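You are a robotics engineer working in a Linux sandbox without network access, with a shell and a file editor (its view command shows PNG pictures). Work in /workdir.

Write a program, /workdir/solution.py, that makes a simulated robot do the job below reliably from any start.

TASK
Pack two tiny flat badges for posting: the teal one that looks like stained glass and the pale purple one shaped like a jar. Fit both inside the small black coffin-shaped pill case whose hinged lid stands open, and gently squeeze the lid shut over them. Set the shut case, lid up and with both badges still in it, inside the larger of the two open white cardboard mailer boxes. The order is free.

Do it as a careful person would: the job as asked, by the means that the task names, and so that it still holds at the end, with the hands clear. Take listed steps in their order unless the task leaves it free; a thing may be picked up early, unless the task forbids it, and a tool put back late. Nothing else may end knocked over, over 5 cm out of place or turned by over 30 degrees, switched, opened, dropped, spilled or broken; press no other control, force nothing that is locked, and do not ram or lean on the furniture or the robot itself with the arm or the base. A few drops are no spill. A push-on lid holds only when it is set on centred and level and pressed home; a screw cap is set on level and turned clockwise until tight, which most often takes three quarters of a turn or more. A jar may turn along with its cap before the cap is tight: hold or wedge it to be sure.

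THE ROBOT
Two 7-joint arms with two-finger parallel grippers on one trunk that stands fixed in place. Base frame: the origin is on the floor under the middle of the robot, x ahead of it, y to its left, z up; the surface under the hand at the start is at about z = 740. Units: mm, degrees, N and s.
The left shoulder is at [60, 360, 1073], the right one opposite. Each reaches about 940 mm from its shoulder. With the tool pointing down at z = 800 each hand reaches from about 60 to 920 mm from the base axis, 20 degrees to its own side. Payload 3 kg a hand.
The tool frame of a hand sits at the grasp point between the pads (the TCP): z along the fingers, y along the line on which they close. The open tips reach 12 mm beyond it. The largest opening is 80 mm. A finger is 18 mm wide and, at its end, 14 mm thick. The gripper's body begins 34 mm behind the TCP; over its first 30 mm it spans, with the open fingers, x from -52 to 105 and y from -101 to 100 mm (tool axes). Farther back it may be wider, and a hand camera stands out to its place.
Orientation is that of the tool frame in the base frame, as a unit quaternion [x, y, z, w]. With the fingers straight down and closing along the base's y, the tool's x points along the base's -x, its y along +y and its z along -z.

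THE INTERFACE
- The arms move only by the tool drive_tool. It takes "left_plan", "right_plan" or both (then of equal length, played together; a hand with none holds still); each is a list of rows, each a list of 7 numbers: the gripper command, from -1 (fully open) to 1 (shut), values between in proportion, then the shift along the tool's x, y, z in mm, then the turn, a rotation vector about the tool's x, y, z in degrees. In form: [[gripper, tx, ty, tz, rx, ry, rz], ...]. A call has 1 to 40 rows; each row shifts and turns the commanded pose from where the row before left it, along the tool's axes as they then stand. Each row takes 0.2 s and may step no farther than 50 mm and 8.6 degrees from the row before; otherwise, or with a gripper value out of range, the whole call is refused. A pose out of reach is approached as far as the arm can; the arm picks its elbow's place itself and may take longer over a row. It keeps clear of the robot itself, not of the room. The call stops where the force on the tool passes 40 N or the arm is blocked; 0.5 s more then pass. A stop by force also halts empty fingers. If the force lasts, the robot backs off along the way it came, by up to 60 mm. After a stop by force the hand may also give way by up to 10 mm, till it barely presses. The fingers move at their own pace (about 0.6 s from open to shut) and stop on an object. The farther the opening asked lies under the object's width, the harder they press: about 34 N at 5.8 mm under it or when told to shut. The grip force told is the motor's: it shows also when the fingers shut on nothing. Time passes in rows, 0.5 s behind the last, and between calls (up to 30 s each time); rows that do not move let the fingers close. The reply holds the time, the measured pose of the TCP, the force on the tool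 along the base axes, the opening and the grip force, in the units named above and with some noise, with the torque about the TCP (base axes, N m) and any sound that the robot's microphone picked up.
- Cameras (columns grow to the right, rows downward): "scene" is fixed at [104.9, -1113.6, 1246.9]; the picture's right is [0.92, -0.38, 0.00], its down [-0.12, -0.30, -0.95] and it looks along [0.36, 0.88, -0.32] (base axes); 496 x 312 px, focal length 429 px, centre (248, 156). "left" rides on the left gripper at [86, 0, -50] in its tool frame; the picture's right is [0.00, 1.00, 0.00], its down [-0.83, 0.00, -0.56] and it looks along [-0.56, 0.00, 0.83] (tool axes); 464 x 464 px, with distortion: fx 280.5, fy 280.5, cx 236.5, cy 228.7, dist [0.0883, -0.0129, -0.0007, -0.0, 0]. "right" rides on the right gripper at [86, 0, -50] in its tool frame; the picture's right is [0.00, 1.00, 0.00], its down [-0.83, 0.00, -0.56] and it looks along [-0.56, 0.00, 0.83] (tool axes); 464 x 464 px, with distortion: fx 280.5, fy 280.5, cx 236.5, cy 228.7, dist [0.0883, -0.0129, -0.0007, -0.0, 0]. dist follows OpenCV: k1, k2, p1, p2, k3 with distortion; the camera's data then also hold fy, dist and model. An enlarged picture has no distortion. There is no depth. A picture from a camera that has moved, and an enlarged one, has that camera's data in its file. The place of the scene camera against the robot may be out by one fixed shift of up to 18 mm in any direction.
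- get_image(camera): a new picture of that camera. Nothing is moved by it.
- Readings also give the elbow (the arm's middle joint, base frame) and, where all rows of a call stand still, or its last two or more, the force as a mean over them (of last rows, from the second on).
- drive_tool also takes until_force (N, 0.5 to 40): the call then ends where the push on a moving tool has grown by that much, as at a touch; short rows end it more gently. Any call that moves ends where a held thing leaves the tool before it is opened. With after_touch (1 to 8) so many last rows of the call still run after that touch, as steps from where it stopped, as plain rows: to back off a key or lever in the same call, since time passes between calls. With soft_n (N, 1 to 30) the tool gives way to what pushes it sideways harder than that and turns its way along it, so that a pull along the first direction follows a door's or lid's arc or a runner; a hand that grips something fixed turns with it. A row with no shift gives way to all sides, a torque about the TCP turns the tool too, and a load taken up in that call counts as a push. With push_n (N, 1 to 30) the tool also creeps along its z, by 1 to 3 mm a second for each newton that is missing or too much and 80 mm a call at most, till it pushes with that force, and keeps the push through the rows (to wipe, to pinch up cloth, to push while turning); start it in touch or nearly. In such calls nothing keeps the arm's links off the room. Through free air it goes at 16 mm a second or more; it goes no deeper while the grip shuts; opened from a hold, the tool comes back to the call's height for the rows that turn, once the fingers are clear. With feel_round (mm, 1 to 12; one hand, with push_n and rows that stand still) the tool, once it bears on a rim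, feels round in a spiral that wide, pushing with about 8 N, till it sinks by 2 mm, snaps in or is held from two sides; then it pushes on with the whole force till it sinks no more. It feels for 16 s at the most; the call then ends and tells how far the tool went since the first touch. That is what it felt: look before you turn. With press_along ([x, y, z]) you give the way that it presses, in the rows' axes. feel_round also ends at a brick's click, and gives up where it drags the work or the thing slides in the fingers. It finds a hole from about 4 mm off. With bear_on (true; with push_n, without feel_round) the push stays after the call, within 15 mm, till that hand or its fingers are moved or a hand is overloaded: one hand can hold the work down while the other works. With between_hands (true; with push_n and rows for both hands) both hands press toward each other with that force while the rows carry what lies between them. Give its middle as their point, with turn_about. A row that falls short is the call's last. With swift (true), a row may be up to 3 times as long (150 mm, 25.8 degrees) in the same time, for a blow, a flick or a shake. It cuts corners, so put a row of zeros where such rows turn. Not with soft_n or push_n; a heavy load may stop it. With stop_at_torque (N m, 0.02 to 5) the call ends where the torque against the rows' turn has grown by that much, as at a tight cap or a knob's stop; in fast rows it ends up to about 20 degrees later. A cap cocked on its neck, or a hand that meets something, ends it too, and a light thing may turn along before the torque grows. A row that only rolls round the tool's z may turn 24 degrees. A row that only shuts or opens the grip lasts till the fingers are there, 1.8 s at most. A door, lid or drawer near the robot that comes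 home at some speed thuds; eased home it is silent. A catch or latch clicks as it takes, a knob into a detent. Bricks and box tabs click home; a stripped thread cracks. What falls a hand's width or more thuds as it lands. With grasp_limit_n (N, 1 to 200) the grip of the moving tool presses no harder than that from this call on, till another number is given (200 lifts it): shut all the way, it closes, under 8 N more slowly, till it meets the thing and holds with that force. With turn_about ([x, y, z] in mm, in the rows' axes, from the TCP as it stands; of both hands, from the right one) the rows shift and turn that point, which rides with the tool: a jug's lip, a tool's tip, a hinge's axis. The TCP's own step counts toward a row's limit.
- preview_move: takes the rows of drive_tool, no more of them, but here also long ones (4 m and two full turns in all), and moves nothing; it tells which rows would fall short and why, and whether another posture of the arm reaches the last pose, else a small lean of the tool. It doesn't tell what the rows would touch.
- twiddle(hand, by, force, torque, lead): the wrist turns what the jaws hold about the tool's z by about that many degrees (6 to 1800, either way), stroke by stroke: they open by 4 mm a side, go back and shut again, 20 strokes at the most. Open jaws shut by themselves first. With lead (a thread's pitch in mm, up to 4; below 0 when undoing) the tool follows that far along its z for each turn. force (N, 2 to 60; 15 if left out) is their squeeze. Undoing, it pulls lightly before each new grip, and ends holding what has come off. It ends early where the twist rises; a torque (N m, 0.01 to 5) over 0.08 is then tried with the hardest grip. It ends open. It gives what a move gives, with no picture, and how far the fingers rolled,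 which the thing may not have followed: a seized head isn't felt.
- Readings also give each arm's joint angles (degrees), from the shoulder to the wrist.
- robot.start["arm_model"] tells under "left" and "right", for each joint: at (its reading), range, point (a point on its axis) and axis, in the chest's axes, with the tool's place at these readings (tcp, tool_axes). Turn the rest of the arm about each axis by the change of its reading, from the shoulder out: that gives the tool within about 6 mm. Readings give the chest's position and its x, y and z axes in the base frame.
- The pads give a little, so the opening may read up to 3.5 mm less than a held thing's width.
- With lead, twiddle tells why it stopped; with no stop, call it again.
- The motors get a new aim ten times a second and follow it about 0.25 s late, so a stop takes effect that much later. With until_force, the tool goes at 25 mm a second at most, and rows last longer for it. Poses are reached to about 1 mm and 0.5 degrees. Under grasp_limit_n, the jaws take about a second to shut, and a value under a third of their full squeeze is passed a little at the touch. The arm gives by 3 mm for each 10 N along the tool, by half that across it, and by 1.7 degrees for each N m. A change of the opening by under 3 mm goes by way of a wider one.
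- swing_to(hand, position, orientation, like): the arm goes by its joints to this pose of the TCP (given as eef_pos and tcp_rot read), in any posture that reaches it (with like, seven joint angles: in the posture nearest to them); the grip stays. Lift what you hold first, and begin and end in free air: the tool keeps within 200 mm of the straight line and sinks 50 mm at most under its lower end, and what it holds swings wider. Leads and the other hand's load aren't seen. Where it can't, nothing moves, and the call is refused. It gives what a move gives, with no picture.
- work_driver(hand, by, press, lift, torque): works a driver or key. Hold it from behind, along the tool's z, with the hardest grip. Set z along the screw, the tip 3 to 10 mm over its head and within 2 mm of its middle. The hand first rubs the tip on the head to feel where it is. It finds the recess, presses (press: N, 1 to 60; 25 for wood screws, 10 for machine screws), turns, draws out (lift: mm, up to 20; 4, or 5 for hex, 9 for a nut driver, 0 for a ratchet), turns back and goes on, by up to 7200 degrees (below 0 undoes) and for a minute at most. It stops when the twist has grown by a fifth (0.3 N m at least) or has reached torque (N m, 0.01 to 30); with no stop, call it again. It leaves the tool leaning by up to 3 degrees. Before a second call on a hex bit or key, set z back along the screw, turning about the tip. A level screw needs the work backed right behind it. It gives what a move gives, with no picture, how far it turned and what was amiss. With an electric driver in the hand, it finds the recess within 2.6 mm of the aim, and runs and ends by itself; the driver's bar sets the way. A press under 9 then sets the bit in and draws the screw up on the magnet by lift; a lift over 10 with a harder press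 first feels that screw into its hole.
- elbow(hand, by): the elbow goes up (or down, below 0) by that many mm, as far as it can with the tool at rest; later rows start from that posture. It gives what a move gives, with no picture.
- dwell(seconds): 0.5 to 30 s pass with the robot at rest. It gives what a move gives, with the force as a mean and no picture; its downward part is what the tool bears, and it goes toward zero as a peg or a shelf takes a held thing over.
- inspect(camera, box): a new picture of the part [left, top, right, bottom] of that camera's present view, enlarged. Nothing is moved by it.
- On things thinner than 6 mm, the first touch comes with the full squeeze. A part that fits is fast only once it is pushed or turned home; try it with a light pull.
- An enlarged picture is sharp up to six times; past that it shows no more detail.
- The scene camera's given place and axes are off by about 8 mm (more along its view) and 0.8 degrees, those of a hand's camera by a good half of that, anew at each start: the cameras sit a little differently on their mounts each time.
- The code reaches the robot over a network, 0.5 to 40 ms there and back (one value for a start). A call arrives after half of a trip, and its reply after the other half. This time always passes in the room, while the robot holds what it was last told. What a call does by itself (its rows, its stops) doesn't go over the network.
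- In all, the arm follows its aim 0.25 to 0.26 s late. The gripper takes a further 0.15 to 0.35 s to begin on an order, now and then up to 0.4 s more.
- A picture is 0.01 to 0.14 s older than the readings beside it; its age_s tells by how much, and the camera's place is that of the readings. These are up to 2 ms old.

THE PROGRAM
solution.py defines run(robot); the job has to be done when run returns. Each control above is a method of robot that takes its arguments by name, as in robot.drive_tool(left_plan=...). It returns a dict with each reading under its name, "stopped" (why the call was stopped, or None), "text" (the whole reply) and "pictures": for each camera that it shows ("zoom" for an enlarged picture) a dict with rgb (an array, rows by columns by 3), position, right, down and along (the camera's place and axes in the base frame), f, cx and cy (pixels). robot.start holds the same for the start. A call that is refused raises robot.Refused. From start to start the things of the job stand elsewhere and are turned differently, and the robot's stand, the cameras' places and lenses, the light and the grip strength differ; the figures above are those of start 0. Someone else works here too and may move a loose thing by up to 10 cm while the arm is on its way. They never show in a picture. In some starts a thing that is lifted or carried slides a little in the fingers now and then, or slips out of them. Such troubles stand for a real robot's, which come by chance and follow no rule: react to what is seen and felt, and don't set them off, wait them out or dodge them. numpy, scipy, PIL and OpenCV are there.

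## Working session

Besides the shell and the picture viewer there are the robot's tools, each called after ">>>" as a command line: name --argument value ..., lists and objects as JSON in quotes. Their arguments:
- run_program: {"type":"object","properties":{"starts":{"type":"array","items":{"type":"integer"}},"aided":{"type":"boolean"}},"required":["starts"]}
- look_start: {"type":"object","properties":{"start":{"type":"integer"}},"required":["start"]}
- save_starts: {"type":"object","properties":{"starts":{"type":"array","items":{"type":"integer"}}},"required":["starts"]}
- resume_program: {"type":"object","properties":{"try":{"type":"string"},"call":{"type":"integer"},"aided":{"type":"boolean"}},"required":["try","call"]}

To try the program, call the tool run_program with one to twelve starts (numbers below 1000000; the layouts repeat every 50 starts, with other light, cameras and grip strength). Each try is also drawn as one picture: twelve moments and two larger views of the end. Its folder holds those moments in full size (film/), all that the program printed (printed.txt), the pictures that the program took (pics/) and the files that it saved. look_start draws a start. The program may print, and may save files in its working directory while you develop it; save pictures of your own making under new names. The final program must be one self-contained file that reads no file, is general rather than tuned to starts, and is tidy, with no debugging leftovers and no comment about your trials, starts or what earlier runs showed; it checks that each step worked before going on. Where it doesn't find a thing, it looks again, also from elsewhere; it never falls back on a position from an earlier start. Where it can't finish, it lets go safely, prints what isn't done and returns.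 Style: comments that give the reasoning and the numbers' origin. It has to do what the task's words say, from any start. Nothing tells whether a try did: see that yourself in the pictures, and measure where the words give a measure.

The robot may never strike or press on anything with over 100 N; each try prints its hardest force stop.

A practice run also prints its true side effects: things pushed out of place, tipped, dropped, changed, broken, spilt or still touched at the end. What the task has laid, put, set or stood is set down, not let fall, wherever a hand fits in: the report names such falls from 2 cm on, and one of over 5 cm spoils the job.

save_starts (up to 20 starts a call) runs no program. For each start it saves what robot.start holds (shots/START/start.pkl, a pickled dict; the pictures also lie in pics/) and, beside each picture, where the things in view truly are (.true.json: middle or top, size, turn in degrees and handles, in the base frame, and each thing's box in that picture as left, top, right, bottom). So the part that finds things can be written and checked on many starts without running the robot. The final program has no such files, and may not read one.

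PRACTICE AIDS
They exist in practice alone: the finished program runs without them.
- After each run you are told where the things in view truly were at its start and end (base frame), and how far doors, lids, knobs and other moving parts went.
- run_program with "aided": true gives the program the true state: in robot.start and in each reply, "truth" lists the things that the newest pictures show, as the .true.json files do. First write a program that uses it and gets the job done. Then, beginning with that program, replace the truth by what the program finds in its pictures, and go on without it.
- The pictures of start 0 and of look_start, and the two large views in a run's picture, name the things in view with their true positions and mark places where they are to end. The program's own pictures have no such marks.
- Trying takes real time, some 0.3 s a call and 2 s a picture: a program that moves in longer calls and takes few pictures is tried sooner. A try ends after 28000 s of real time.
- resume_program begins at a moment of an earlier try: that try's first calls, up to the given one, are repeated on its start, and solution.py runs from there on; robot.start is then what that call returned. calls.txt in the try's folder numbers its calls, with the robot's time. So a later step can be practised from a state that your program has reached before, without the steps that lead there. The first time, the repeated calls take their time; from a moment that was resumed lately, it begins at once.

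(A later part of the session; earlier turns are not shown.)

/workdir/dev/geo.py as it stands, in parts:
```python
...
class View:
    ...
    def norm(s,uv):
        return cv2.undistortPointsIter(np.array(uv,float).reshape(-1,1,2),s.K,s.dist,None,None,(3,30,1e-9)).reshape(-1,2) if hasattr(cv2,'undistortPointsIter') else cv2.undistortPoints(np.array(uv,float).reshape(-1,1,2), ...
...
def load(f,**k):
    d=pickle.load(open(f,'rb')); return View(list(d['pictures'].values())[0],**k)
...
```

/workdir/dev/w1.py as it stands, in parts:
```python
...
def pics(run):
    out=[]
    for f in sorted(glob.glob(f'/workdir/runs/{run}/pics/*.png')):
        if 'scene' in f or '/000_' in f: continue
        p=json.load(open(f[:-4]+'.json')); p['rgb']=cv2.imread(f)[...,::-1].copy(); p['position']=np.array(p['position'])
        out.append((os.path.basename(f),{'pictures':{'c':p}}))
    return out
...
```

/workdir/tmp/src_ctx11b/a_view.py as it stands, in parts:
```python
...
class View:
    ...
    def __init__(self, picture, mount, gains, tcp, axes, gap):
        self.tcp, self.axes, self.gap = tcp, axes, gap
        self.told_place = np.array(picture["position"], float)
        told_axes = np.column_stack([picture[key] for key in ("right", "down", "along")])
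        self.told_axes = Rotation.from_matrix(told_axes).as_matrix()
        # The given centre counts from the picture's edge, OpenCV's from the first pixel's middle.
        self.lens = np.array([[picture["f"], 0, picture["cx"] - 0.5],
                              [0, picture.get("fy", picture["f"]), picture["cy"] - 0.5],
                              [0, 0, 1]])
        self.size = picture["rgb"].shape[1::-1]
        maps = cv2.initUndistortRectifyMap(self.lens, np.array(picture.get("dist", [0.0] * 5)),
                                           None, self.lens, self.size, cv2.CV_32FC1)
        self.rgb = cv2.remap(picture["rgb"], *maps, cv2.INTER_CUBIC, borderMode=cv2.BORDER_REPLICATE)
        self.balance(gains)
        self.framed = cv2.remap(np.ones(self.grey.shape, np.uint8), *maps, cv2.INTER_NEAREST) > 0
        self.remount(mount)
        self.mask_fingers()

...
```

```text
truly, parts that move: pill case lid turns from 0 (shut) to 115 (open) degrees: 115 at the start, 0 to 115 on the way, -0 at the end; right dust flap of the large white mailer box turns from 0 (shut) to 200 (open) degrees: 125 at the start, 125 to 125 on the way, 125 at the end; lid of the large white mailer box turns from 0 (shut) to 205 (open) degrees: 192.4 at the start, 192.4 to 192.5 on the way, 192.5 at the end; tuck of the large white mailer box turns from 0 (shut) to 90 (open) degrees: 86 at the start, 86 to 86 on the way, 86 at the end; key ring turns from -80 (shut) to 80 (open) degrees: -0.1 at the start, -0.1 to 0 on the way, 0 at the end; key ring turns from -80 (shut) to 80 (open) degrees: -0.1 at the start, -0.1 to -0.1 on the way, -0.1 at the end; key ring turns from -80 (shut) to 80 (open) degrees: 0 at the start, 0 to 0 on the way, 0 at the end; skeleton leg turns from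 -45 (shut) to 45 (open) degrees: -15 at the start, -15 to -15 on the way, -15 at the end
Done.

start 46: the program ran to its end; ended at 408 s after 224 calls; force stops 0; side effects: none; picture: runs/039_start46/film.png
truly, at the start (base frame, mm): stained glass badge middle [628.0, -379.0, 741.0], turned -49.0 degrees; hinged pill case middle [709.0, 66.0, 748.0], turned 29.0 degrees; skull jar badge middle [438.0, -135.0, 741.0], turned -9.0 degrees; pill case lid middle [682.0, 50.0, 772.0], turned to 115.0 degrees (shut 0.0, open 115.0); large white mailer box top [800.0, -211.0, 762.0], turned -132.0 degrees; right dust flap of the large white mailer box middle [737.0, -277.0, 844.0], turned to 125.0 degrees (shut 0.0, open 200.0); lid of the large white mailer box middle [722.0, -140.0, 817.0], turned to 192.4 degrees (shut 0.0, open 205.0); tuck of the large white mailer box middle [678.0, -100.0, 806.0], turned to 86.0 degrees (shut 0.0, open 90.0); plush bat middle [777.0, 186.0, 793.0]; postage stamp badge middle [600.0, -500.0, 741.0], turned -90.0 degrees; small coffin box lid middle [735.0, -439.0, 772.0], turned -90.0 degrees; sealed tube of pins middle [686.0, 217.0, 756.0], turned -65.0 degrees; skeleton leg middle [642.0, 286.0, 753.0], turned to 9.3 degrees (shut -45.0, open 45.0); pen button middle [579.0, 197.0, 746.0], slid to -0.0 (shut 0.0, open 5.0); jointed skeleton toy middle [701.0, 325.0, 774.0], turned -90.0 degrees; skeleton leg middle [638.0, 311.0, 754.0], turned to -15.0 degrees (shut -45.0, open 45.0)
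truly, at the end (base frame, mm): hinged pill case middle [803.0, -214.0, 770.0], turned -26.0 degrees; pill case lid middle [803.0, -212.0, 781.0], turned to -0.0 degrees (shut 0.0, open 115.0); coffin box lid middle [509.0, 348.0, 782.0], turned -90.0 degrees; printed zip pouch middle [505.0, 506.0, 756.0], its own corners [[448.0, 591.0, 753.0], [420.0, 430.0, 754.0], [598.0, 401.0, 759.0], [607.0, 633.0, 757.0]], 97% lying open; cat keychain middle [501.0, -598.0, 742.0], turned -90.0 degrees; coffin box middle [509.0, 348.0, 759.0], turned -90.0 degrees; key ring middle [554.0, -606.0, 742.0], turned to 0.0 degrees (shut -80.0, open 80.0); skeleton sock middle [517.0, 619.0, 747.0], its own corners [[449.0, 647.0, 741.0], [394.0, 517.0, 738.0], [679.0, 602.0, 747.0], [691.0, 670.0, 742.0]], 100% lying open; ghost earrings on card middle [485.0, 293.0, 747.0], turned -90.0 degrees; oval ghost plaque middle [520.0, -800.0, 742.0], turned -90.0 degrees; postage stamp badge middle [600.0, -500.0, 741.0], turned -90.0 degrees; skeleton sock middle [529.0, 677.0, 741.0], its own corners [[437.0, 717.0, 742.0], [382.0, 600.0, 708.0], [696.0, 630.0, 746.0], [708.0, 719.0, 743.0]], 100% lying open; back long flap of the tall grey carton middle [722.0, 736.0, 976.0], turned to 91.0 degrees (shut 0.0, open 200.0); potion bottle ornament middle [647.0, 378.0, 748.0], turned -90.0 degrees; skeleton hand on backing card middle [663.0, 514.0, 743.0], turned -90.0 degrees; rag doll charm middle [592.0, 303.0, 747.0], turned -90.0 degrees
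truly, parts that move: pill case lid turns from 0 (shut) to 115 (open) degrees: 115 at the start, -0 to 115 on the way, -0 at the end; right dust flap of the large white mailer box turns from 0 (shut) to 200 (open) degrees: 125 at the start, 125 to 125 on the way, 125 at the end; lid of the large white mailer box turns from 0 (shut) to 205 (open) degrees: 192.4 at the start, 192.4 to 192.5 on the way, 192.5 at the end; tuck of the large white mailer box turns from 0 (shut) to 90 (open) degrees: 86 at the start, 86 to 86 on the way, 86 at the end; skeleton leg turns from -45 (shut) to 45 (open) degrees: 9.3 at the start, 9.3 to 9.3 on the way, 9.3 at the end; pen button slides from 0 (shut) to 5 (open) mm: -0 at the start, -0 to -0 on the way, -0 at the end; skeleton leg turns from -45 (shut) to 45 (open) degrees: -15 at the start, -15 to -15 on the way, -15 at the end; skeleton arm turns from -45 (shut) to 45 (open) degrees: 0.8 at the start, 0.8 to 0.8 on the way, 0.8 at the end
Setback: the teal badge does not show in the case.
Setback: the jar badge slipped out of the fingers.
Done.

start 47: the program ran to its end; ended at 231 s after 138 calls; force stops 0; side effects: none; picture: runs/039_start47/film.png
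truly, at the start (base frame, mm): stained glass badge middle [419.0, -57.0, 741.0], turned -34.0 degrees; hinged pill case middle [654.0, 122.0, 748.0], turned 154.0 degrees; pill case lid middle [682.0, 109.0, 772.0], turned to 115.0 degrees (shut 0.0, open 115.0); large white mailer box top [750.0, -161.0, 762.0], turned -132.0 degrees; right dust flap of the large white mailer box middle [687.0, -227.0, 844.0], turned to 125.0 degrees (shut 0.0, open 200.0); lid of the large white mailer box middle [672.0, -90.0, 817.0], turned to 192.4 degrees (shut 0.0, open 205.0); tuck of the large white mailer box middle [628.0, -50.0, 806.0], turned to 86.0 degrees (shut 0.0, open 90.0); spider pen middle [456.0, 252.0, 747.0], turned -95.0 degrees; coffin box lid middle [459.0, 398.0, 782.0], turned -90.0 degrees; bookmark middle [485.0, 223.0, 745.0], turned -90.0 degrees; feather page marker middle [451.0, 237.0, 743.0], turned -90.0 degrees; sticky note pack middle [460.0, 296.0, 744.0], turned -90.0 degrees; feather page marker middle [452.0, 234.0, 742.0], turned -90.0 degrees; feather page marker middle [454.0, 229.0, 741.0], turned -90.0 degrees; heart box lid middle [420.0, 81.0, 786.0], turned -90.0 degrees; key ring middle [448.0, 190.0, 742.0], turned to -0.1 degrees (shut -80.0, open 80.0)
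truly, at the end (base frame, mm): stained glass badge middle [752.0, -157.0, 766.0], turned -26.0 degrees; hinged pill case middle [754.0, -152.0, 770.0], turned 154.0 degrees; pill case lid middle [755.0, -154.0, 781.0], turned to -0.0 degrees (shut 0.0, open 115.0); coffin box lid middle [459.0, 398.0, 782.0], turned -90.0 degrees; printed zip pouch middle [455.0, 556.0, 756.0], its own corners [[398.0, 641.0, 753.0], [370.0, 480.0, 754.0], [548.0, 451.0, 759.0], [557.0, 683.0, 757.0]], 97% lying open; coffin box middle [459.0, 398.0, 759.0], turned -90.0 degrees; cat keychain middle [451.0, -548.0, 742.0], turned -90.0 degrees; key ring middle [504.0, -556.0, 742.0], turned to 0.0 degrees (shut -80.0, open 80.0); ghost earrings on card middle [435.0, 343.0, 747.0], turned -90.0 degrees; oval ghost plaque middle [470.0, -750.0, 742.0], turned -90.0 degrees; rag doll charm middle [542.0, 353.0, 747.0], turned -90.0 degrees; potion bottle ornament middle [597.0, 428.0, 748.0], turned -90.0 degrees; potion bottle ornament middle [603.0, 444.0, 744.0], turned -90.0 degrees; sticky note pack middle [460.0, 296.0, 744.0], turned -90.0 degrees; skeleton leg middle [588.0, 361.0, 754.0], turned to -15.0 degrees (shut -45.0, open 45.0); skeleton sock middle [467.0, 669.0, 747.0], its own corners [[399.0, 697.0, 741.0], [344.0, 567.0, 738.0], [629.0, 652.0, 747.0], [641.0, 720.0, 742.0]], 100% lying open
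truly, parts that move: pill case lid turns from 0 (shut) to 115 (open) degrees: 115 at the start, 0 to 115 on the way, -0 at the end; right dust flap of the large white mailer box turns from 0 (shut) to 200 (open) degrees: 125 at the start, 125 to 125 on the way, 125 at the end; lid of the large white mailer box turns from 0 (shut) to 205 (open) degrees: 192.4 at the start, 192.4 to 192.5 on the way, 192.5 at the end; tuck of the large white mailer box turns from 0 (shut) to 90 (open) degrees: 86 at the start, 86 to 86 on the way, 86 at the end; key ring turns from -80 (shut) to 80 (open) degrees: -0.1 at the start, -0.1 to 0 on the way, 0 at the end; skeleton leg turns from -45 (shut) to 45 (open) degrees: -15 at the start, -15 to 9.3 on the way, -15 at the end; pen button slides from 0 (shut) to 5 (open) mm: -0 at the start, -0 to -0 on the way, -0 at the end; left dust flap of the large white mailer box turns from 0 (shut) to 200 (open) degrees: 96 at the start, 96 to 96 on the way, 96 at the end
Done.

start 48: the program ran to its end; ended at 259 s after 148 calls; force stops 0; side effects: none; picture: runs/039_start48/film.png
truly, at the start (base frame, mm): stained glass badge middle [389.0, -186.0, 741.0], turned 108.0 degrees; hinged pill case middle [574.0, 169.0, 748.0], turned -23.0 degrees; pill case lid middle [545.0, 180.0, 772.0], turned to 115.0 degrees (shut 0.0, open 115.0); large white mailer box top [750.0, -111.0, 762.0], turned -132.0 degrees; right dust flap of the large white mailer box middle [687.0, -177.0, 844.0], turned to 125.0 degrees (shut 0.0, open 200.0); lid of the large white mailer box middle [672.0, -40.0, 817.0], turned to 192.4 degrees (shut 0.0, open 205.0); tuck of the large white mailer box middle [628.0, 0.0,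 806.0], turned to 86.0 degrees (shut 0.0, open 90.0); coffin box lid middle [459.0, 448.0, 782.0], turned -90.0 degrees; spider pen middle [456.0, 302.0, 747.0], turned -95.0 degrees; large white mailer box middle [750.0, -111.0, 794.0], turned -132.0 degrees; pen button middle [529.0, 297.0, 746.0], slid to -0.0 (shut 0.0, open 5.0); bookmark middle [485.0, 273.0, 745.0], turned -90.0 degrees; sticky note pack middle [460.0, 346.0, 744.0], turned -90.0 degrees; skull charm middle [521.0, 334.0, 743.0], turned -90.0 degrees; feather page marker middle [451.0, 287.0, 743.0], turned -90.0 degrees; feather page marker middle [452.0, 284.0, 742.0], turned -90.0 degrees
truly, at the end (base frame, mm): hinged pill case middle [755.0, -104.0, 770.0], turned -30.0 degrees; pill case lid middle [755.0, -102.0, 781.0], turned to -0.0 degrees (shut 0.0, open 115.0); coffin box lid middle [459.0, 448.0, 782.0], turned -90.0 degrees; coffin box middle [459.0, 448.0, 759.0], turned -90.0 degrees; ghost earrings on card middle [435.0, 393.0, 747.0], turned -90.0 degrees; oval ghost plaque middle [470.0, -700.0, 742.0], turned -90.0 degrees; printed zip pouch middle [455.0, 606.0, 756.0], its own corners [[398.0, 691.0, 753.0], [370.0, 530.0, 754.0], [548.0, 501.0, 759.0], [557.0, 733.0, 757.0]], 97% lying open; cat keychain middle [451.0, -498.0, 742.0], turned -90.0 degrees; sticky note pack middle [460.0, 346.0, 744.0], turned -90.0 degrees; rag doll charm middle [542.0, 403.0, 747.0], turned -90.0 degrees; key ring middle [504.0, -506.0, 742.0], turned to 0.0 degrees (shut -80.0, open 80.0); potion bottle ornament middle [597.0, 478.0, 748.0], turned -90.0 degrees; zombie charm middle [537.0, 364.0, 741.0], turned -90.0 degrees; spider pen middle [456.0, 302.0, 747.0], turned -95.0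 degrees; skull charm middle [521.0, 334.0, 743.0], turned -90.0 degrees; skeleton leg middle [592.0, 386.0, 753.0], turned to 9.3 degrees (shut -45.0, open 45.0)
truly, parts that move: pill case lid turns from 0 (shut) to 115 (open) degrees: 115 at the start, -0 to 115 on the way, -0 at the end; right dust flap of the large white mailer box turns from 0 (shut) to 200 (open) degrees: 125 at the start, 125 to 125 on the way, 125 at the end; lid of the large white mailer box turns from 0 (shut) to 205 (open) degrees: 192.4 at the start, 192.4 to 192.4 on the way, 192.4 at the end; tuck of the large white mailer box turns from 0 (shut) to 90 (open) degrees: 86 at the start, 86 to 86 on the way, 86 at the end; pen button slides from 0 (shut) to 5 (open) mm: -0 at the start, -0 to -0 on the way, -0 at the end; key ring turns from -80 (shut) to 80 (open) degrees: -0.1 at the start, -0.1 to 0 on the way, 0 at the end; skeleton leg turns from -45 (shut) to 45 (open) degrees: -15 at the start, -15 to 9.3 on the way, 9.3 at the end; key ring turns from -80 (shut) to 80 (open) degrees: 0 at the start, 0 to 0 on the way, 0 at the end
Done.

start 49: the program ran to its end; ended at 436 s after 263 calls; force stops 0; side effects: none; picture: runs/039_start49/film.png
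truly, at the start (base frame, mm): stained glass badge middle [388.0, -337.0, 741.0], turned 58.0 degrees; hinged pill case middle [559.0, 107.0, 748.0], turned 64.0 degrees; skull jar badge middle [433.0, -43.0, 741.0], turned -84.0 degrees; pill case lid middle [546.0, 79.0, 772.0], turned to 115.0 degrees (shut 0.0, open 115.0); large white mailer box top [750.0, -161.0, 762.0], turned -132.0 degrees; right dust flap of the large white mailer box middle [687.0, -227.0, 844.0], turned to 125.0 degrees (shut 0.0, open 200.0); tuck of the brown mailer box middle [845.0, -334.0, 884.0], turned to 78.0 degrees (shut 0.0, open 90.0); lid of the large white mailer box middle [672.0, -90.0, 817.0], turned to 192.4 degrees (shut 0.0, open 205.0); left dust flap of the large white mailer box middle [804.0, -99.0, 848.0], turned to 96.0 degrees (shut 0.0, open 200.0); heart box lid middle [420.0, 81.0, 786.0], turned -90.0 degrees; large white mailer box middle [750.0, -161.0, 794.0], turned -132.0 degrees; bookmark middle [485.0, 223.0, 745.0], turned -90.0 degrees; pen button middle [529.0, 247.0, 746.0], slid to -0.0 (shut 0.0, open 5.0); spider pen middle [456.0, 252.0, 747.0], turned -95.0 degrees; tuck of the large white mailer box middle [628.0, -50.0, 806.0], turned to 86.0 degrees (shut 0.0, open 90.0); lid of the brown mailer box middle [845.0, -344.0, 834.0], turned to 104.0 degrees (shut 0.0, open 205.0)
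truly, at the end (base frame, mm): stained glass badge middle [755.0, -159.0, 766.0], turned -31.0 degrees; hinged pill case middle [752.0, -165.0, 770.0], turned -26.0 degrees; skull jar badge middle [759.0, -160.0, 769.0], turned -18.0 degrees; pill case lid middle [752.0, -163.0, 781.0], turned to -0.0 degrees (shut 0.0, open 115.0); coffin box lid middle [459.0, 398.0, 782.0], turned -90.0 degrees; printed zip pouch middle [455.0, 556.0, 756.0], its own corners [[398.0, 641.0, 753.0], [370.0, 480.0, 754.0], [548.0, 451.0, 759.0], [557.0, 683.0, 757.0]], 97% lying open; coffin box middle [459.0, 398.0, 759.0], turned -90.0 degrees; cat keychain middle [451.0, -548.0, 742.0], turned -90.0 degrees; key ring middle [504.0, -556.0, 742.0], turned to 0.0 degrees (shut -80.0, open 80.0); ghost earrings on card middle [435.0, 343.0, 747.0], turned -90.0 degrees; oval ghost plaque middle [470.0, -750.0, 742.0], turned -90.0 degrees; rag doll charm middle [542.0, 353.0, 747.0], turned -90.0 degrees; potion bottle ornament middle [597.0, 428.0, 748.0], turned -90.0 degrees; potion bottle ornament middle [603.0, 444.0, 744.0], turned -90.0 degrees; sticky note pack middle [460.0, 296.0, 744.0], turned -90.0 degrees; skeleton leg middle [588.0, 361.0, 754.0], turned to -15.0 degrees (shut -45.0, open 45.0)
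truly, parts that move: pill case lid turns from 0 (shut) to 115 (open) degrees: 115 at the start, 0 to 115 on the way, -0 at the end; right dust flap of the large white mailer box turns from 0 (shut) to 200 (open) degrees: 125 at the start, 125 to 125 on the way, 125 at the end; tuck of the brown mailer box turns from 0 (shut) to 90 (open) degrees: 78 at the start, 78 to 78 on the way, 78 at the end; lid of the large white mailer box turns from 0 (shut) to 205 (open) degrees: 192.4 at the start, 192.4 to 192.5 on the way, 192.5 at the end; left dust flap of the large white mailer box turns from 0 (shut) to 200 (open) degrees: 96 at the start, 96 to 96 on the way, 96 at the end; pen button slides from 0 (shut) to 5 (open) mm: -0 at the start, -0 to -0 on the way, -0 at the end; tuck of the large white mailer box turns from 0 (shut) to 90 (open) degrees: 86 at the start, 86 to 86 on the way, 86 at the end; lid of the brown mailer box turns from 0 (shut) to 205 (open) degrees: 104 at the start, 104 to 104 on the way, 104 at the end
Setback: the jar badge slipped out of the fingers.
Setback: no hand has room at the jar badge.
Setback: the jar badge slipped out of the fingers.
Done.
```

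View /workdir/runs/039_start41/film.png

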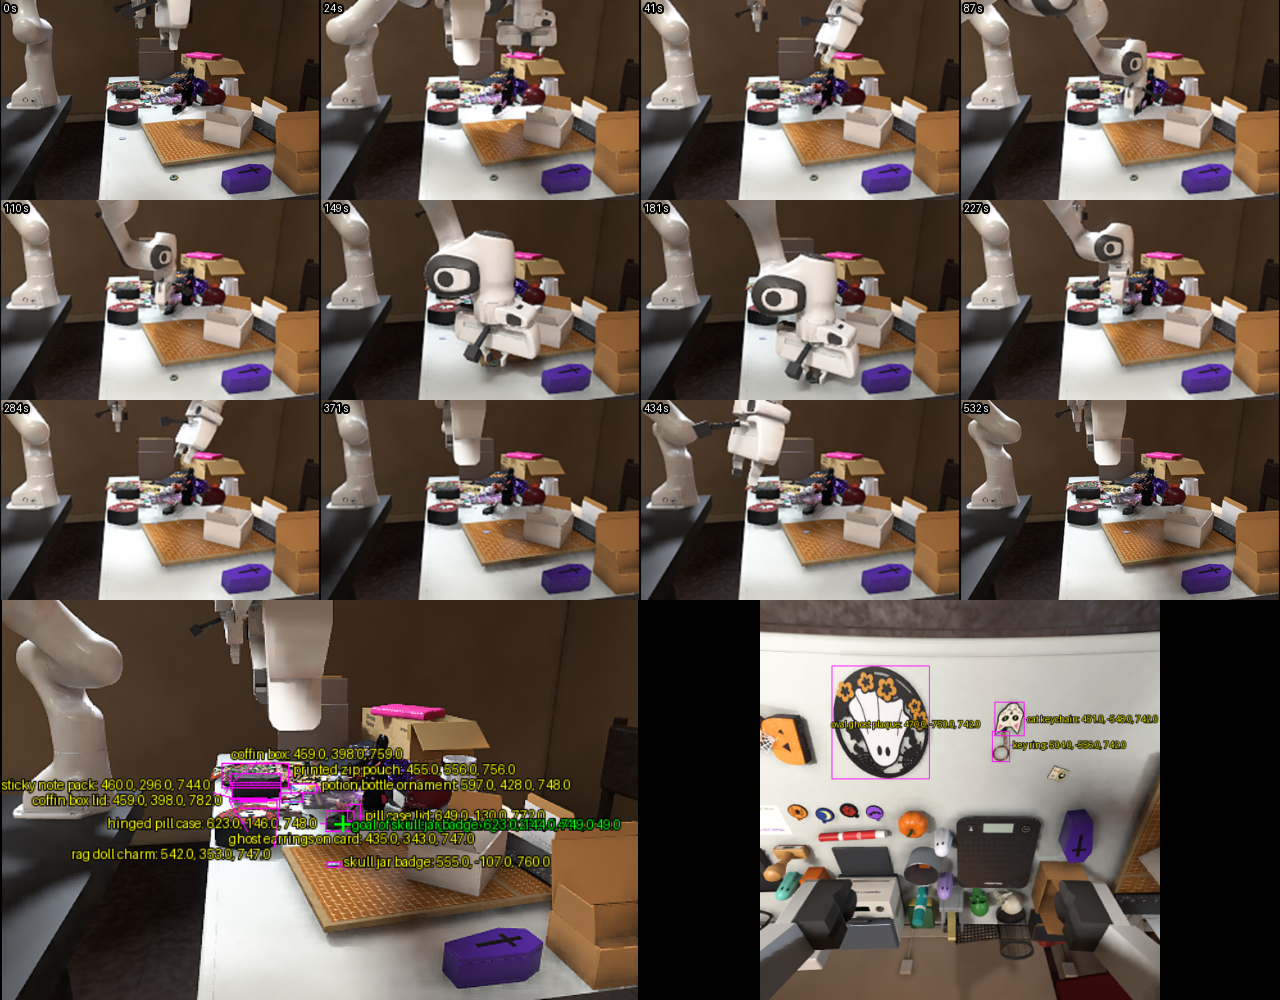

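```bash
cd /workdir && cat runs/039_start41/printed.txt && ls runs/039_start41/pics | grep -v json | tr '\n' ' ' && ls runs/039_start41 runs/039_start41/film && sed -n 1,5p runs/039_start41/calls.txt
```

```text
Setback: the teal badge has slid in the fingers.
Setback: the jar badge slipped out of the fingers.
Setback: the fingers shut to 0.0 mm, which is not the jar badge.
Not done: the jar badge is not in the case; the lid is not shut; the case is not in the mailer.
000_left.png 000_right.png 000_scene.png 009_left.png 012_left.png 014_left.png 016_left.png 019_left.png 021_left.png 023_left.png 026_left.png 028_left.png 030_left.png 034_right.png 037_right.png 039_right.png 041_right.png 044_right.png 046_right.png 048_right.png 051_right.png 053_right.png 055_right.png 058_right.png 063_right.png 065_right.png 075_right.png 079_right.png 081_right.png 091_right.png 095_right.png 097_right.png 104_right.png 108_right.png 110_right.png 121_right.png 125_right.png 127_right.png 134_right.png 138_right.png 140_right.png 147_right.png 150_right.png 153_right.png 159_right.png 168_left.png 171_left.png 174_left.png 180_left.png 182_left.png 184_left.png 186_left.png 188_left.png 190_left.png 192_left.png 195_left.png 197_left.png 199_left.png 202_right.png 204_right.png 206_right.png 208_right.png 211_right.png 213_right.png 215_right.png 217_right.png 219_right.png 221_right.png 223_right.png 229_right.png 237_right.png 240_right.png 243_right.png 249_left.png 251_left.png 253_left.png 255_left.png 257_left.png 259_left.png 261_left.png 263_left.png 265_left.png 268_left.png 271_right.png 273_right.png 275_right.png 277_right.png 279_right.png 281_right.png 283_right.png 285_right.png 288_right.png 290_right.png 292_right.png 296_left.png 298_left.png 300_left.png 302_left.png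 304_left.png 306_left.png 308_left.png 310_left.png 312_left.png 314_left.png 318_right.png 320_right.png 322_right.png 324_right.png 326_right.png 328_right.png 330_right.png 332_right.png 334_right.png 336_right.png 338_right.png 342_left.png 344_left.png 346_left.png 348_left.png 350_left.png 352_left.png 354_left.png 356_left.png 358_left.png 360_left.png 363_right.png 365_right.png 367_right.png 370_right.png 372_right.png 374_right.png 376_right.png 378_right.png 380_right.png 382_right.png 384_right.png runs/039_start41:
calls.txt
film
film.png
pics
printed.txt
solution.py

runs/039_start41/film:
00_0s.png
01_24s.png
02_41s.png
03_87s.png
04_110s.png
05_149s.png
06_181s.png
07_227s.png
08_284s.png
09_371s.png
10_434s.png
11_532s.png
1 3.0 s drive_tool
2 3.9 s drive_tool
3 5.0 s swing_to
4 7.1 s drive_tool
5 8.1 s drive_tool
```

```bash
cd /workdir && wc -l src/* && grep -n "^def \|^class \|^    def " src/*.py | sed 's/src\///' | awk -F: '{printf "%s:%s %s\n",$1,$2,$3}' | sed 's/ \+def / /; s/(.*//' | tr '\n' ';' | fold -w 4000
```

```text
  374 src/a_view.py
  105 src/b_map.py
  378 src/c_find.py
  333 src/d_plan.py
  243 src/e_hand.py
  527 src/f_job.py
 1960 total
a_view.py:26 class Stuck;a_view.py:33 turn;a_view.py:37 heading;a_view.py:41 bearing;a_view.py:45 wrapped;a_view.py:49 pointing_down;a_view.py:55 axes_at;a_view.py:62 placed;a_view.py:67 prism;a_view.py:71 block;a_view.py:81 finger_blocks;a_view.py:90 finger_ends;a_view.py:94 hand_blocks;a_view.py:105 class Grid;a_view.py:108 __init__;a_view.py:114 around;a_view.py:117 index;a_view.py:120 point;a_view.py:123 read;a_view.py:127 covered;a_view.py:136 class View;a_view.py:139 __init__;a_view.py:157 balance;a_view.py:161 remount;a_view.py:168 place;a_view.py:171 mask_fingers;a_view.py:176 hide;a_view.py:180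 silhouette;a_view.py:188 project;a_view.py:192 rays;a_view.py:196 shadow;a_view.py:201 shows;a_view.py:206 mm_per_pixel;a_view.py:209 plane;a_view.py:216 flatten;a_view.py:221 flat_clear;a_view.py:225 blurred;a_view.py:229 disc;a_view.py:233 grown;a_view.py:237 white_balance;a_view.py:248 calibrate;a_view.py:263 misses;a_view.py:293 outline_of;a_view.py:326 fit_outline;b_map.py:6 table_coloured;b_map.py:14 class HeightMap;b_map.py:26 __init__;b_map.py:75 add;b_map.py:81 agreement;c_find.py:16 case_parts;c_find.py:23 darkness;c_find.py:32 case_shows;c_find.py:48 fit_case;c_find.py:56 nearest_views;c_find.py:61 match_case;c_find.py:80 dark_patches;c_find.py:98 find_case;c_find.py:106 cross_shows;c_find.py:108 red_share;c_find.py:118 find_tumbled;c_find.py:142 rectangle;c_find.py:146 box_parts;c_find.py:151 brownness;c_find.py:156 fit_box;c_find.py:161 find_box;c_find.py:192 holds_case;c_find.py:201 flap_tip;c_find.py:207 flap_contrast;c_find.py:220 box_flap;c_find.py:226 box_card;c_find.py:232 box_ends;c_find.py:250 badge_parts;c_find.py:255 log_colours;c_find.py:261 unlikeness;c_find.py:272 measure_badge;c_find.py:298 find_badge;c_find.py:327 change;c_find.py:341 find_fallen;c_find.py:365 lies_in;d_plan.py:14 class Pose;d_plan.py:24 of;d_plan.py:29 axes;d_plan.py:32 points;d_plan.py:35 at;d_plan.py:41 raised;d_plan.py:44 at_height;d_plan.py:47 upright;d_plan.py:51 mixed;d_plan.py:56 steps;d_plan.py:63 way_through;d_plan.py:67 camera_at;d_plan.py:71 filled;d_plan.py:78 hand_points;d_plan.py:82 distance_to;d_plan.py:88 class Room;d_plan.py:91 __init__;d_plan.py:100 inside;d_plan.py:103 beside;d_plan.py:109 around;d_plan.py:120 clearance;d_plan.py:128 class Way;d_plan.py:136 at;d_plan.py:140 tip_at;d_plan.py:145 standing;d_plan.py:150 badge_ways;d_plan.py:160 nudge_ways;d_plan.py:168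 squeezing;d_plan.py:175 hook_ways;d_plan.py:205 open_ways;d_plan.py:218 is_open;d_plan.py:222 spots_round;d_plan.py:232 along;d_plan.py:241 stow_ways;d_plan.py:257 play;d_plan.py:267 plan_drag;d_plan.py:291 plan_nudge;d_plan.py:297 worth;d_plan.py:316 detour;e_hand.py:18 class Load;e_hand.py:33 slid;e_hand.py:54 class Dropped;e_hand.py:57 __init__;e_hand.py:62 class FellShort;e_hand.py:66 class Hand;e_hand.py:69 __init__;e_hand.py:80 read;e_hand.py:84 easy_yaw;e_hand.py:88 unwound;e_hand.py:92 stretch;e_hand.py:98 spare_reach;e_hand.py:105 unfolded;e_hand.py:114 reaches;e_hand.py:117 level_way;e_hand.py:129 drive;e_hand.py:161 straighten;e_hand.py:172 ease;e_hand.py:179 touch_down;e_hand.py:185 rub;e_hand.py:189 set_gap;e_hand.py:193 grip;e_hand.py:204 release;e_hand.py:209 look;e_hand.py:217 level;e_hand.py:227 survey;f_job.py:9 class Job;f_job.py:12 __init__;f_job.py:31 survey;f_job.py:64 seek_badge;f_job.py:75 unknown;f_job.py:80 loose_parts;f_job.py:85 room_for;f_job.py:88 spot;f_job.py:91 note;f_job.py:98 lose;f_job.py:105 sight;f_job.py:121 check_on;f_job.py:131 look_round;f_job.py:151 cross;f_job.py:162 retire;f_job.py:170 go;f_job.py:176 options;f_job.py:187 choose;f_job.py:192 no_room;f_job.py:197 home_in;f_job.py:218 rise;f_job.py:225 suits;f_job.py:232 cornered;f_job.py:241 packers;f_job.py:250 in_the_open;f_job.py:255 cramped;f_job.py:261 way_to_slide;f_job.py:282 slide_case;f_job.py:301 fetch_badge;f_job.py:313 nudge_badge;f_job.py:331 pick_badge;f_job.py:352 badge_offset;f_job.py:362 lay_badge;f_job.py:379 squeeze_lid;f_job.py:399 lift_ca
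se;f_job.py:411 stow_case;f_job.py:440 put_down;f_job.py:463 can_deliver;f_job.py:470 next_step;f_job.py:492 finish;f_job.py:507 clear_hands;f_job.py:520 run;
```

```bash
cd /workdir && cat > dev/where.py <<'EOF'
"""Montage of the crops round a base point in all pictures of a run: where.py RUN x y z first_call last_call"""
import sys, json, glob, os
import numpy as np, cv2
run, p = sys.argv[1], np.array([float(v) for v in sys.argv[2:5]])
lo, hi = int(sys.argv[5]), int(sys.argv[6])
tiles = []
for f in sorted(glob.glob(f'runs/{run}/pics/*.png')):
    n = int(os.path.basename(f)[:3])
    if not lo <= n <= hi: continue
    j = json.load(open(f[:-4] + '.json'))
    pos, r, d, a = (np.array(j[k], float) for k in ('position', 'right', 'down', 'along'))
    q = p - pos
    if q @ a < 10: continue
    x, y = q @ r / (q @ a), q @ d / (q @ a)
    if 'dist' in j:
        k1, k2 = j['dist'][:2]; r2 = x * x + y * y
        if r2 > 2: continue
        s = 1 + k1 * r2 + k2 * r2 * r2; x *= s; y *= s
    u, v = j['cx'] + j['f'] * x, j['cy'] + j.get('fy', j['f']) * y
    im = cv2.imread(f)
    if not (0 <= u < im.shape[1] and 0 <= v < im.shape[0]): continue
    half = int(max(20, 45 * j['f'] / (q @ a)))
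    c = cv2.getRectSubPix(im, (2 * half, 2 * half), (float(u), float(v)))
    c = cv2.resize(c, (160, 160), interpolation=cv2.INTER_CUBIC)
    cv2.putText(c, f'{os.path.basename(f)[:5]} {np.linalg.norm(q):.0f}', (2, 12), 0, 0.45, (0, 255, 0), 1)
    tiles.append(c)
while len(tiles) % 8: tiles.append(np.zeros((160, 160, 3), np.uint8))
cv2.imwrite('tmp/where.png', np.vstack([np.hstack(tiles[i:i + 8]) for i in range(0, len(tiles), 8)]))
print(len(tiles))
EOF
cat runs/039_start41/pics/229_right.json | head -c 600; echo; python3 dev/where.py 039_start41 555 -107 760 160 400
```

```text
{"position": [441.4, -19.1, 852.4], "right": [0.0279, 0.9996, 0.0011], "down": [0.8256, -0.0238, 0.5638], "along": [0.5637, -0.0148, -0.8259], "f": 280.5, "cx": 236.5, "cy": 228.7, "fy": 280.5, "dist": [0.0883, -0.0129, -0.0007, -0.0, 0], "model": "radial", "age_s": 0.019}
96
```

View /workdir/tmp/where.png

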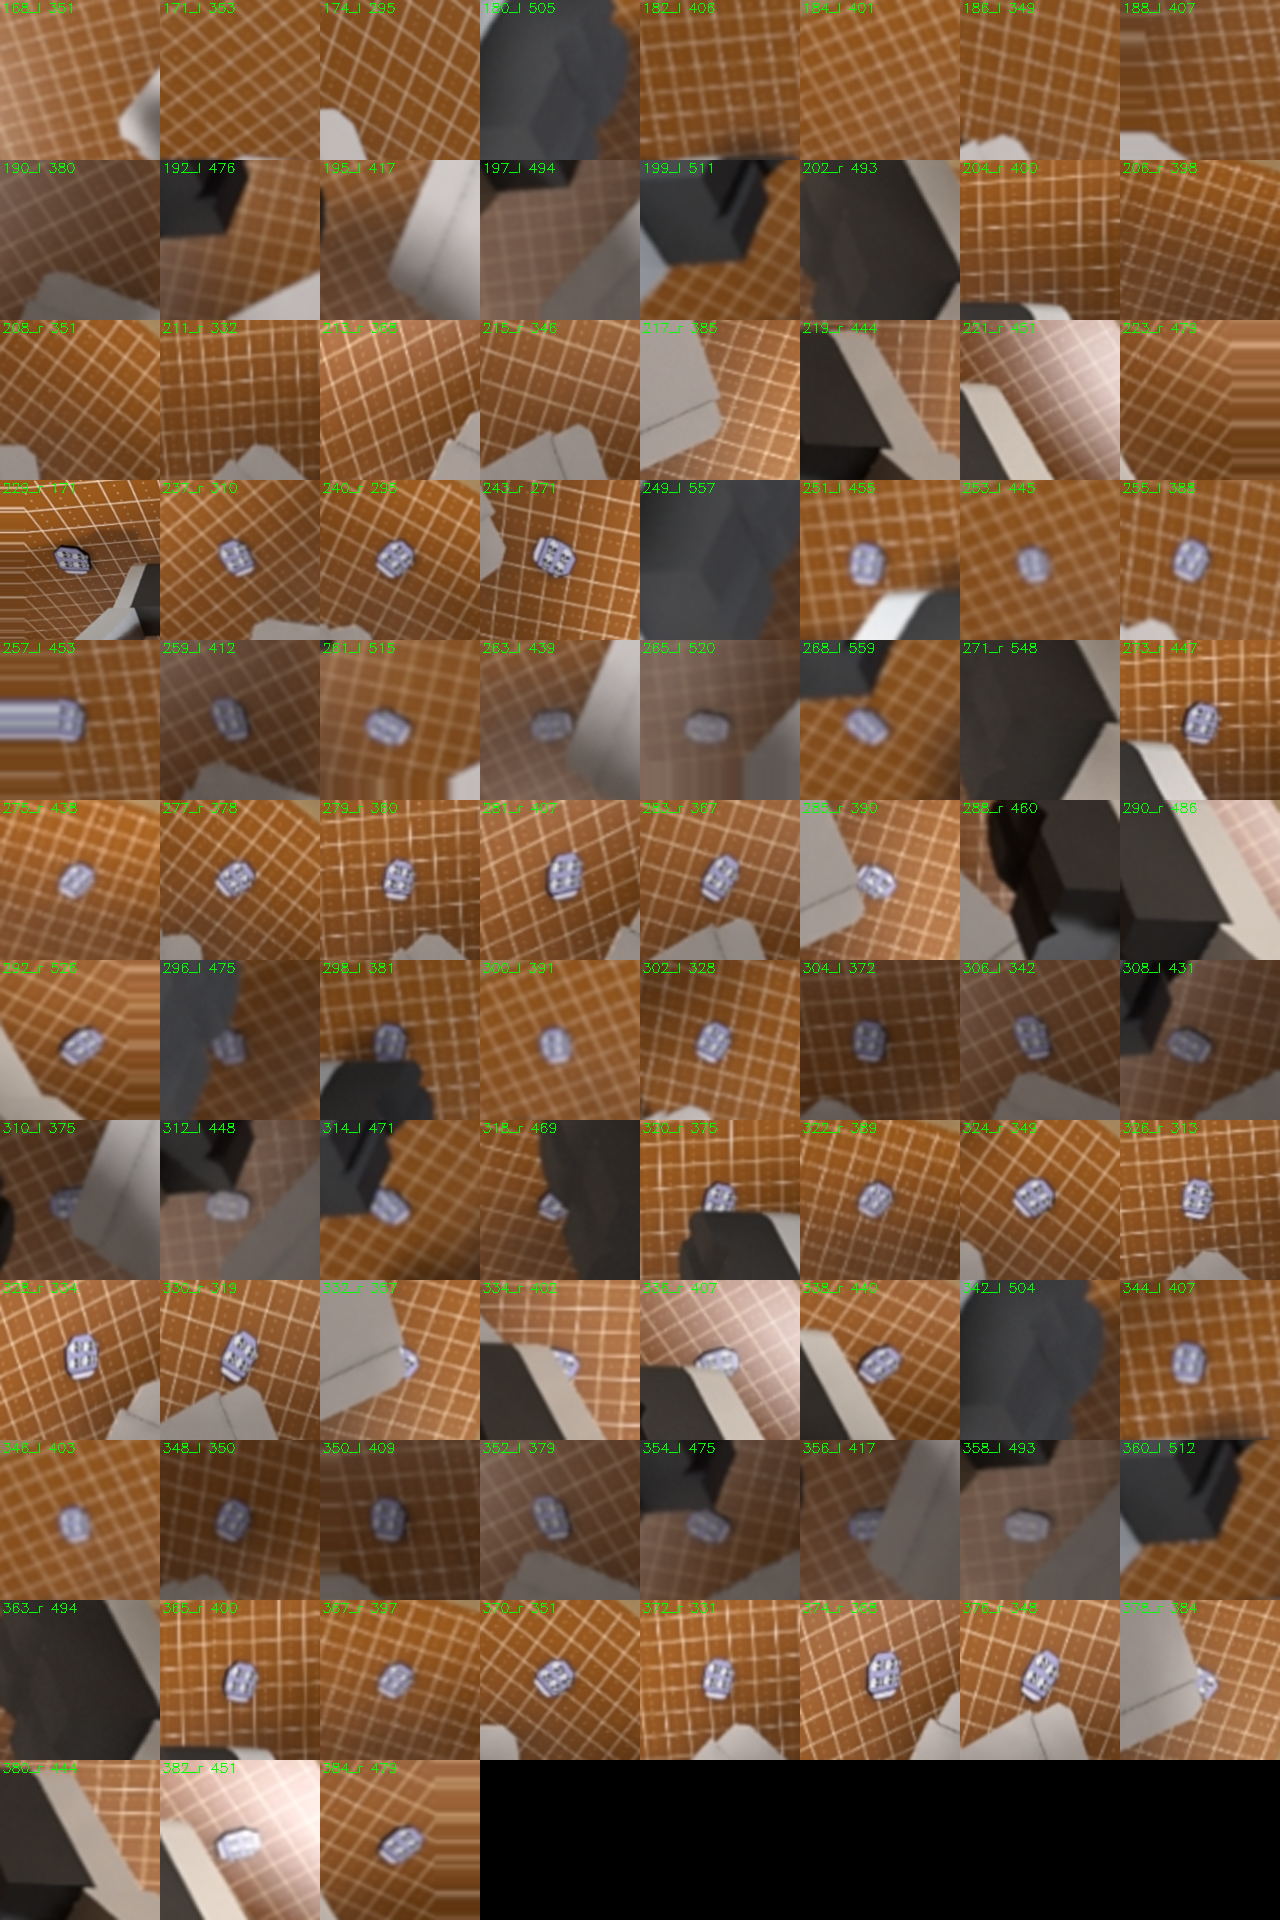

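```bash
cd /workdir && sed -n 236,378p src/c_find.py
```

```text
    return [np.vstack([plate, plate + [80 * np.sign(plate[0, 0]), 0, 0]]) for plate in plates]


# ---------------------------------------------------------------- the badges

TEAL, JAR, BACK = "teal badge", "jar badge", "plain dark back of either"
# Their colours against the table's, as logarithms, and by how much light and camera change them:
# brightness, green over red, blue over green, and the scatter of red over blue. The last is large
# for the teal badge's teal and orange panes, the third for the jar's lavender.
BADGE_COLOUR = {TEAL: ((-0.52, 0.04, -0.095, 0.17), (0.28, 0.06, 0.07, 0.11)),
                JAR: ((-0.09, -0.01, 0.14, 0.035), (0.25, 0.04, 0.06, 0.04)),
                BACK: ((-1.1, 0.0, 0.0, 0.03), (0.45, 0.1, 0.1, 0.08))}


def badge_parts(badge):
    """Both are 24 long and 19 wide: one an oval 3 thick, the other an octagon 2 thick."""
    return [placed(block((-12, 12), (-9.5, 9.5), (0, 3)), badge)]


def log_colours(view, grid, z):
    """The picture laid on the level z, smoothed so that near and far pictures come out alike."""
    scale = (view.place[2] - z) / view.lens[0, 0]
    return np.log(view.flatten(blurred(view.rgb, 0.5 * grid.cell / scale), grid, z) + 15)


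def unlikeness(kind, colours, cell):
    """How far the 16 mm disc round each cell is from a badge's colours; under 1 it may be one."""
    weights = disc(8 / cell) / disc(8 / cell).sum()
    red, green, blue = cv2.split(cv2.filter2D(colours, -1, weights))
    square = cv2.filter2D((colours[..., 0] - colours[..., 2]) ** 2, -1, weights)
    scatter = np.sqrt(np.maximum(square - (red - blue) ** 2, 0))
    usual, leeway = BADGE_COLOUR[kind]
    seen = np.dstack([(red + green + blue) / 3, green - red, blue - green, scatter])
    return np.sqrt((((seen - usual) / leeway) ** 4).sum(axis=2))


def measure_badge(view, near, floor):
    """The place of the badge within 8 mm of near, and how cleanly it stands out (1 at best).
    Its print and its edge are fine detail; the table and the shadows on it have none."""
    cell = 0.5
    grid = Grid.around(near, 28, cell)
    points = grid.point(np.indices(grid.shape).transpose(1, 2, 0))
    radius = np.linalg.norm(points - near[:2], axis=2)
    colours = log_colours(view, grid, floor + 1.2)
    fine = max(1.2, 1.5 * view.mm_per_pixel(np.r_[near[:2], floor]))
    detail = blurred(np.linalg.norm(colours - blurred(colours, fine / cell), axis=2), 0.6 / cell)
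    busy = detail > max(0.45 * np.percentile(detail[radius < 12], 70), 0.03)  # 0.03 is above the grain
    busy = ndimage.binary_fill_holes(cv2.morphologyEx(np.uint8(busy), cv2.MORPH_CLOSE, disc(2.5 / cell)))
    inside, ring = radius < 10.5, (radius > 14.5) & (radius < 18)
    score = cv2.filter2D(busy.astype(np.float32), -1, inside / inside.sum() - ring / ring.sum())
    score = blurred(score, 1 / cell) * (radius < 8)
    middle = points[np.unravel_index(score.argmax(), score.shape)]
    patch = busy & (np.linalg.norm(points - middle, axis=2) < 15.5)
    patch = points[ndimage.binary_opening(patch, disc(3 / cell))]
    if len(patch) < 10:
        return np.r_[middle, floor, 0], 0.0
    # Seen at a slant, the badge's 2.5 mm side adds to its length toward the camera.
    slant = (middle - view.place[:2]) / (view.place[2] - floor) * 2.5
    spread = np.cov(patch.T) - 2.6 * np.outer(slant, slant) / max(np.linalg.norm(slant), 1e-6)
    return np.r_[patch.mean(axis=0), floor, bearing(np.linalg.eigh(spread)[1][:, 1])], score.max()


def find_badge(views, kind, near=None, possible=lambda spot: True):
    """Where the pictures best show this badge on the table, anywhere or within 180 mm of near;
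    else None."""
    cell, floor = 2.0, TABLE
    grid = HeightMap.grid if near is None else Grid.around(near, 180, cell)
    sightings = []
    for view in views:
        ground = cv2.medianBlur(view.flatten(view.rgb, grid, floor + 1), 31).astype(np.float32)
        unlike = unlikeness(kind, log_colours(view, grid, floor + 1) - np.log(ground + 15), cell)
        unlike[grown(~view.flat_clear(grid, floor), 12 / cell)] = np.inf
        labels, count = ndimage.label(unlike < 1.3)
        patches = sorted(range(1, count + 1), key=lambda label: -np.sum(labels == label))
        centres = map(grid.point, ndimage.center_of_mass(unlike < 1.3, labels, patches))
        for centre in itertools.islice(filter(possible, centres), 4):
            badge, score = measure_badge(view, centre, floor)
            # A badge mostly gets over 0.65 here, and the corners of other things 0.3.
            if (merit := score - 0.4 * grid.read(unlike, badge)) > 0.42:
                sightings.append(np.r_[badge, merit])
    if not sightings:
        return None
    sightings = np.array(sightings)
    together = np.linalg.norm(sightings[:, None, :2] - sightings[:, :2], axis=2) < 4
    group = sightings[together[np.argmax(together @ sightings[:, 4])]]
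    if group[:, 4].sum() < 0.84:  # two sightings, or a very clear one
        return None
    yaw = np.angle(np.exp(2j * np.radians(group[:, 3])).sum(), deg=True) / 2
    return np.r_[np.median(group[:, :3], axis=0), yaw]


def change(before, after, gone):
    """How much each pixel differs from an earlier picture from the same spot, from 0 to 1.
    Parts that are known to be gone are painted out of the earlier one."""
    emptied = cv2.inpaint(before.rgb, before.silhouette(gone).astype(np.uint8), 3, cv2.INPAINT_TELEA)
    onto = after.plane(HeightMap.grid, TABLE) @ np.linalg.inv(before.plane(HeightMap.grid, TABLE))
    emptied = cv2.warpPerspective(emptied, onto, after.size, borderMode=cv2.BORDER_REPLICATE)
    old, new = (np.log(blurred(rgb, 1) + 15) for rgb in (emptied, after.rgb))
    old += blurred(np.clip(new - old, -0.3, 0.3), 25)  # the exposure differs
    # Shadows come and go: they take up to half the light, of all colours alike.
    old += np.clip((new - old).mean(axis=2, keepdims=True), -0.7, 0.7)
    beyond = np.maximum(new - cv2.dilate(old, disc(1)), cv2.erode(old, disc(1)) - new)
    return np.minimum(np.linalg.norm(np.maximum(beyond, 0), axis=2) / 0.3, 1)


def find_fallen(earlier, gone, views, known, heights):
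    """A badge that lies on some low thing: a spot of its size that is new since the earlier
    pictures and is none of the known parts. None if there is no such spot."""
    grid, total, count = heights.grid, 0, 0
    points = np.dstack([grid.point(np.indices(grid.shape).transpose(1, 2, 0)), heights.top])
    for before, after in zip(earlier, views):
        pixels = after.project(points).astype(np.float32)
        usable = cv2.remap(np.float32(after.clear & ~grown(after.silhouette(known), 4)), pixels, None,
                           cv2.INTER_NEAREST)
        total += usable * cv2.remap(change(before, after, gone), pixels, None, cv2.INTER_LINEAR)
        count += usable
    changed = total / np.maximum(count, 2)
    radius = np.linalg.norm(np.indices((27, 27)) - 13, axis=0) * grid.cell
    inside, ring = radius < 9, (radius > 17) & (radius < 25)
    score = cv2.filter2D(changed, -1, inside / inside.sum() - ring / ring.sum())
    score *= ~heights.bare & (heights.top < TABLE + 60)
    if score.max() < 0.4:
        return None
    peak = points[np.unravel_index(score.argmax(), score.shape)]
    patch = points[(changed > 0.5) & (np.linalg.norm(points[..., :2] - peak[:2], axis=2) < 16)]
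    floor = max(np.median(patch[:, 2]) - 2, TABLE + 3)  # the map shows the badge's top
    return np.r_[patch[:, :2].mean(axis=0), floor, bearing(np.linalg.eigh(np.cov(patch[:, :2].T))[1][:, 1])]


def lies_in(case, kind, view):
    """Whether the case's black tray shows this badge's own colour. Some 110 square mm of the one
    are teal and 230 of the other lavender; glare on the empty tray is neither."""
    grid, z = Grid.around(case, 70, 0.5), case[2] + CASE_FLOOR + 3
    colours, clear = log_colours(view, grid, z), view.flat_clear(grid, z)
    tray = grid.covered([placed(prism(CASE_CAVITY, 0, 0), case)]) & clear
    if not tray.any():
        return False
    light = colours.mean(axis=2)
    colours -= np.median(colours[clear & (light >= np.median(light[clear]))], axis=0)
    (red, green, blue), light = cv2.split(colours), colours.mean(axis=2)
    if kind == TEAL:
        return np.sum(tray & (green > red + 0.2) & (light > -1.3)) * grid.cell ** 2 > 30
    return np.sum(tray & (blue > green + 0.08) & (red > green - 0.04) & (light > -0.9)) * grid.cell ** 2 > 60
```

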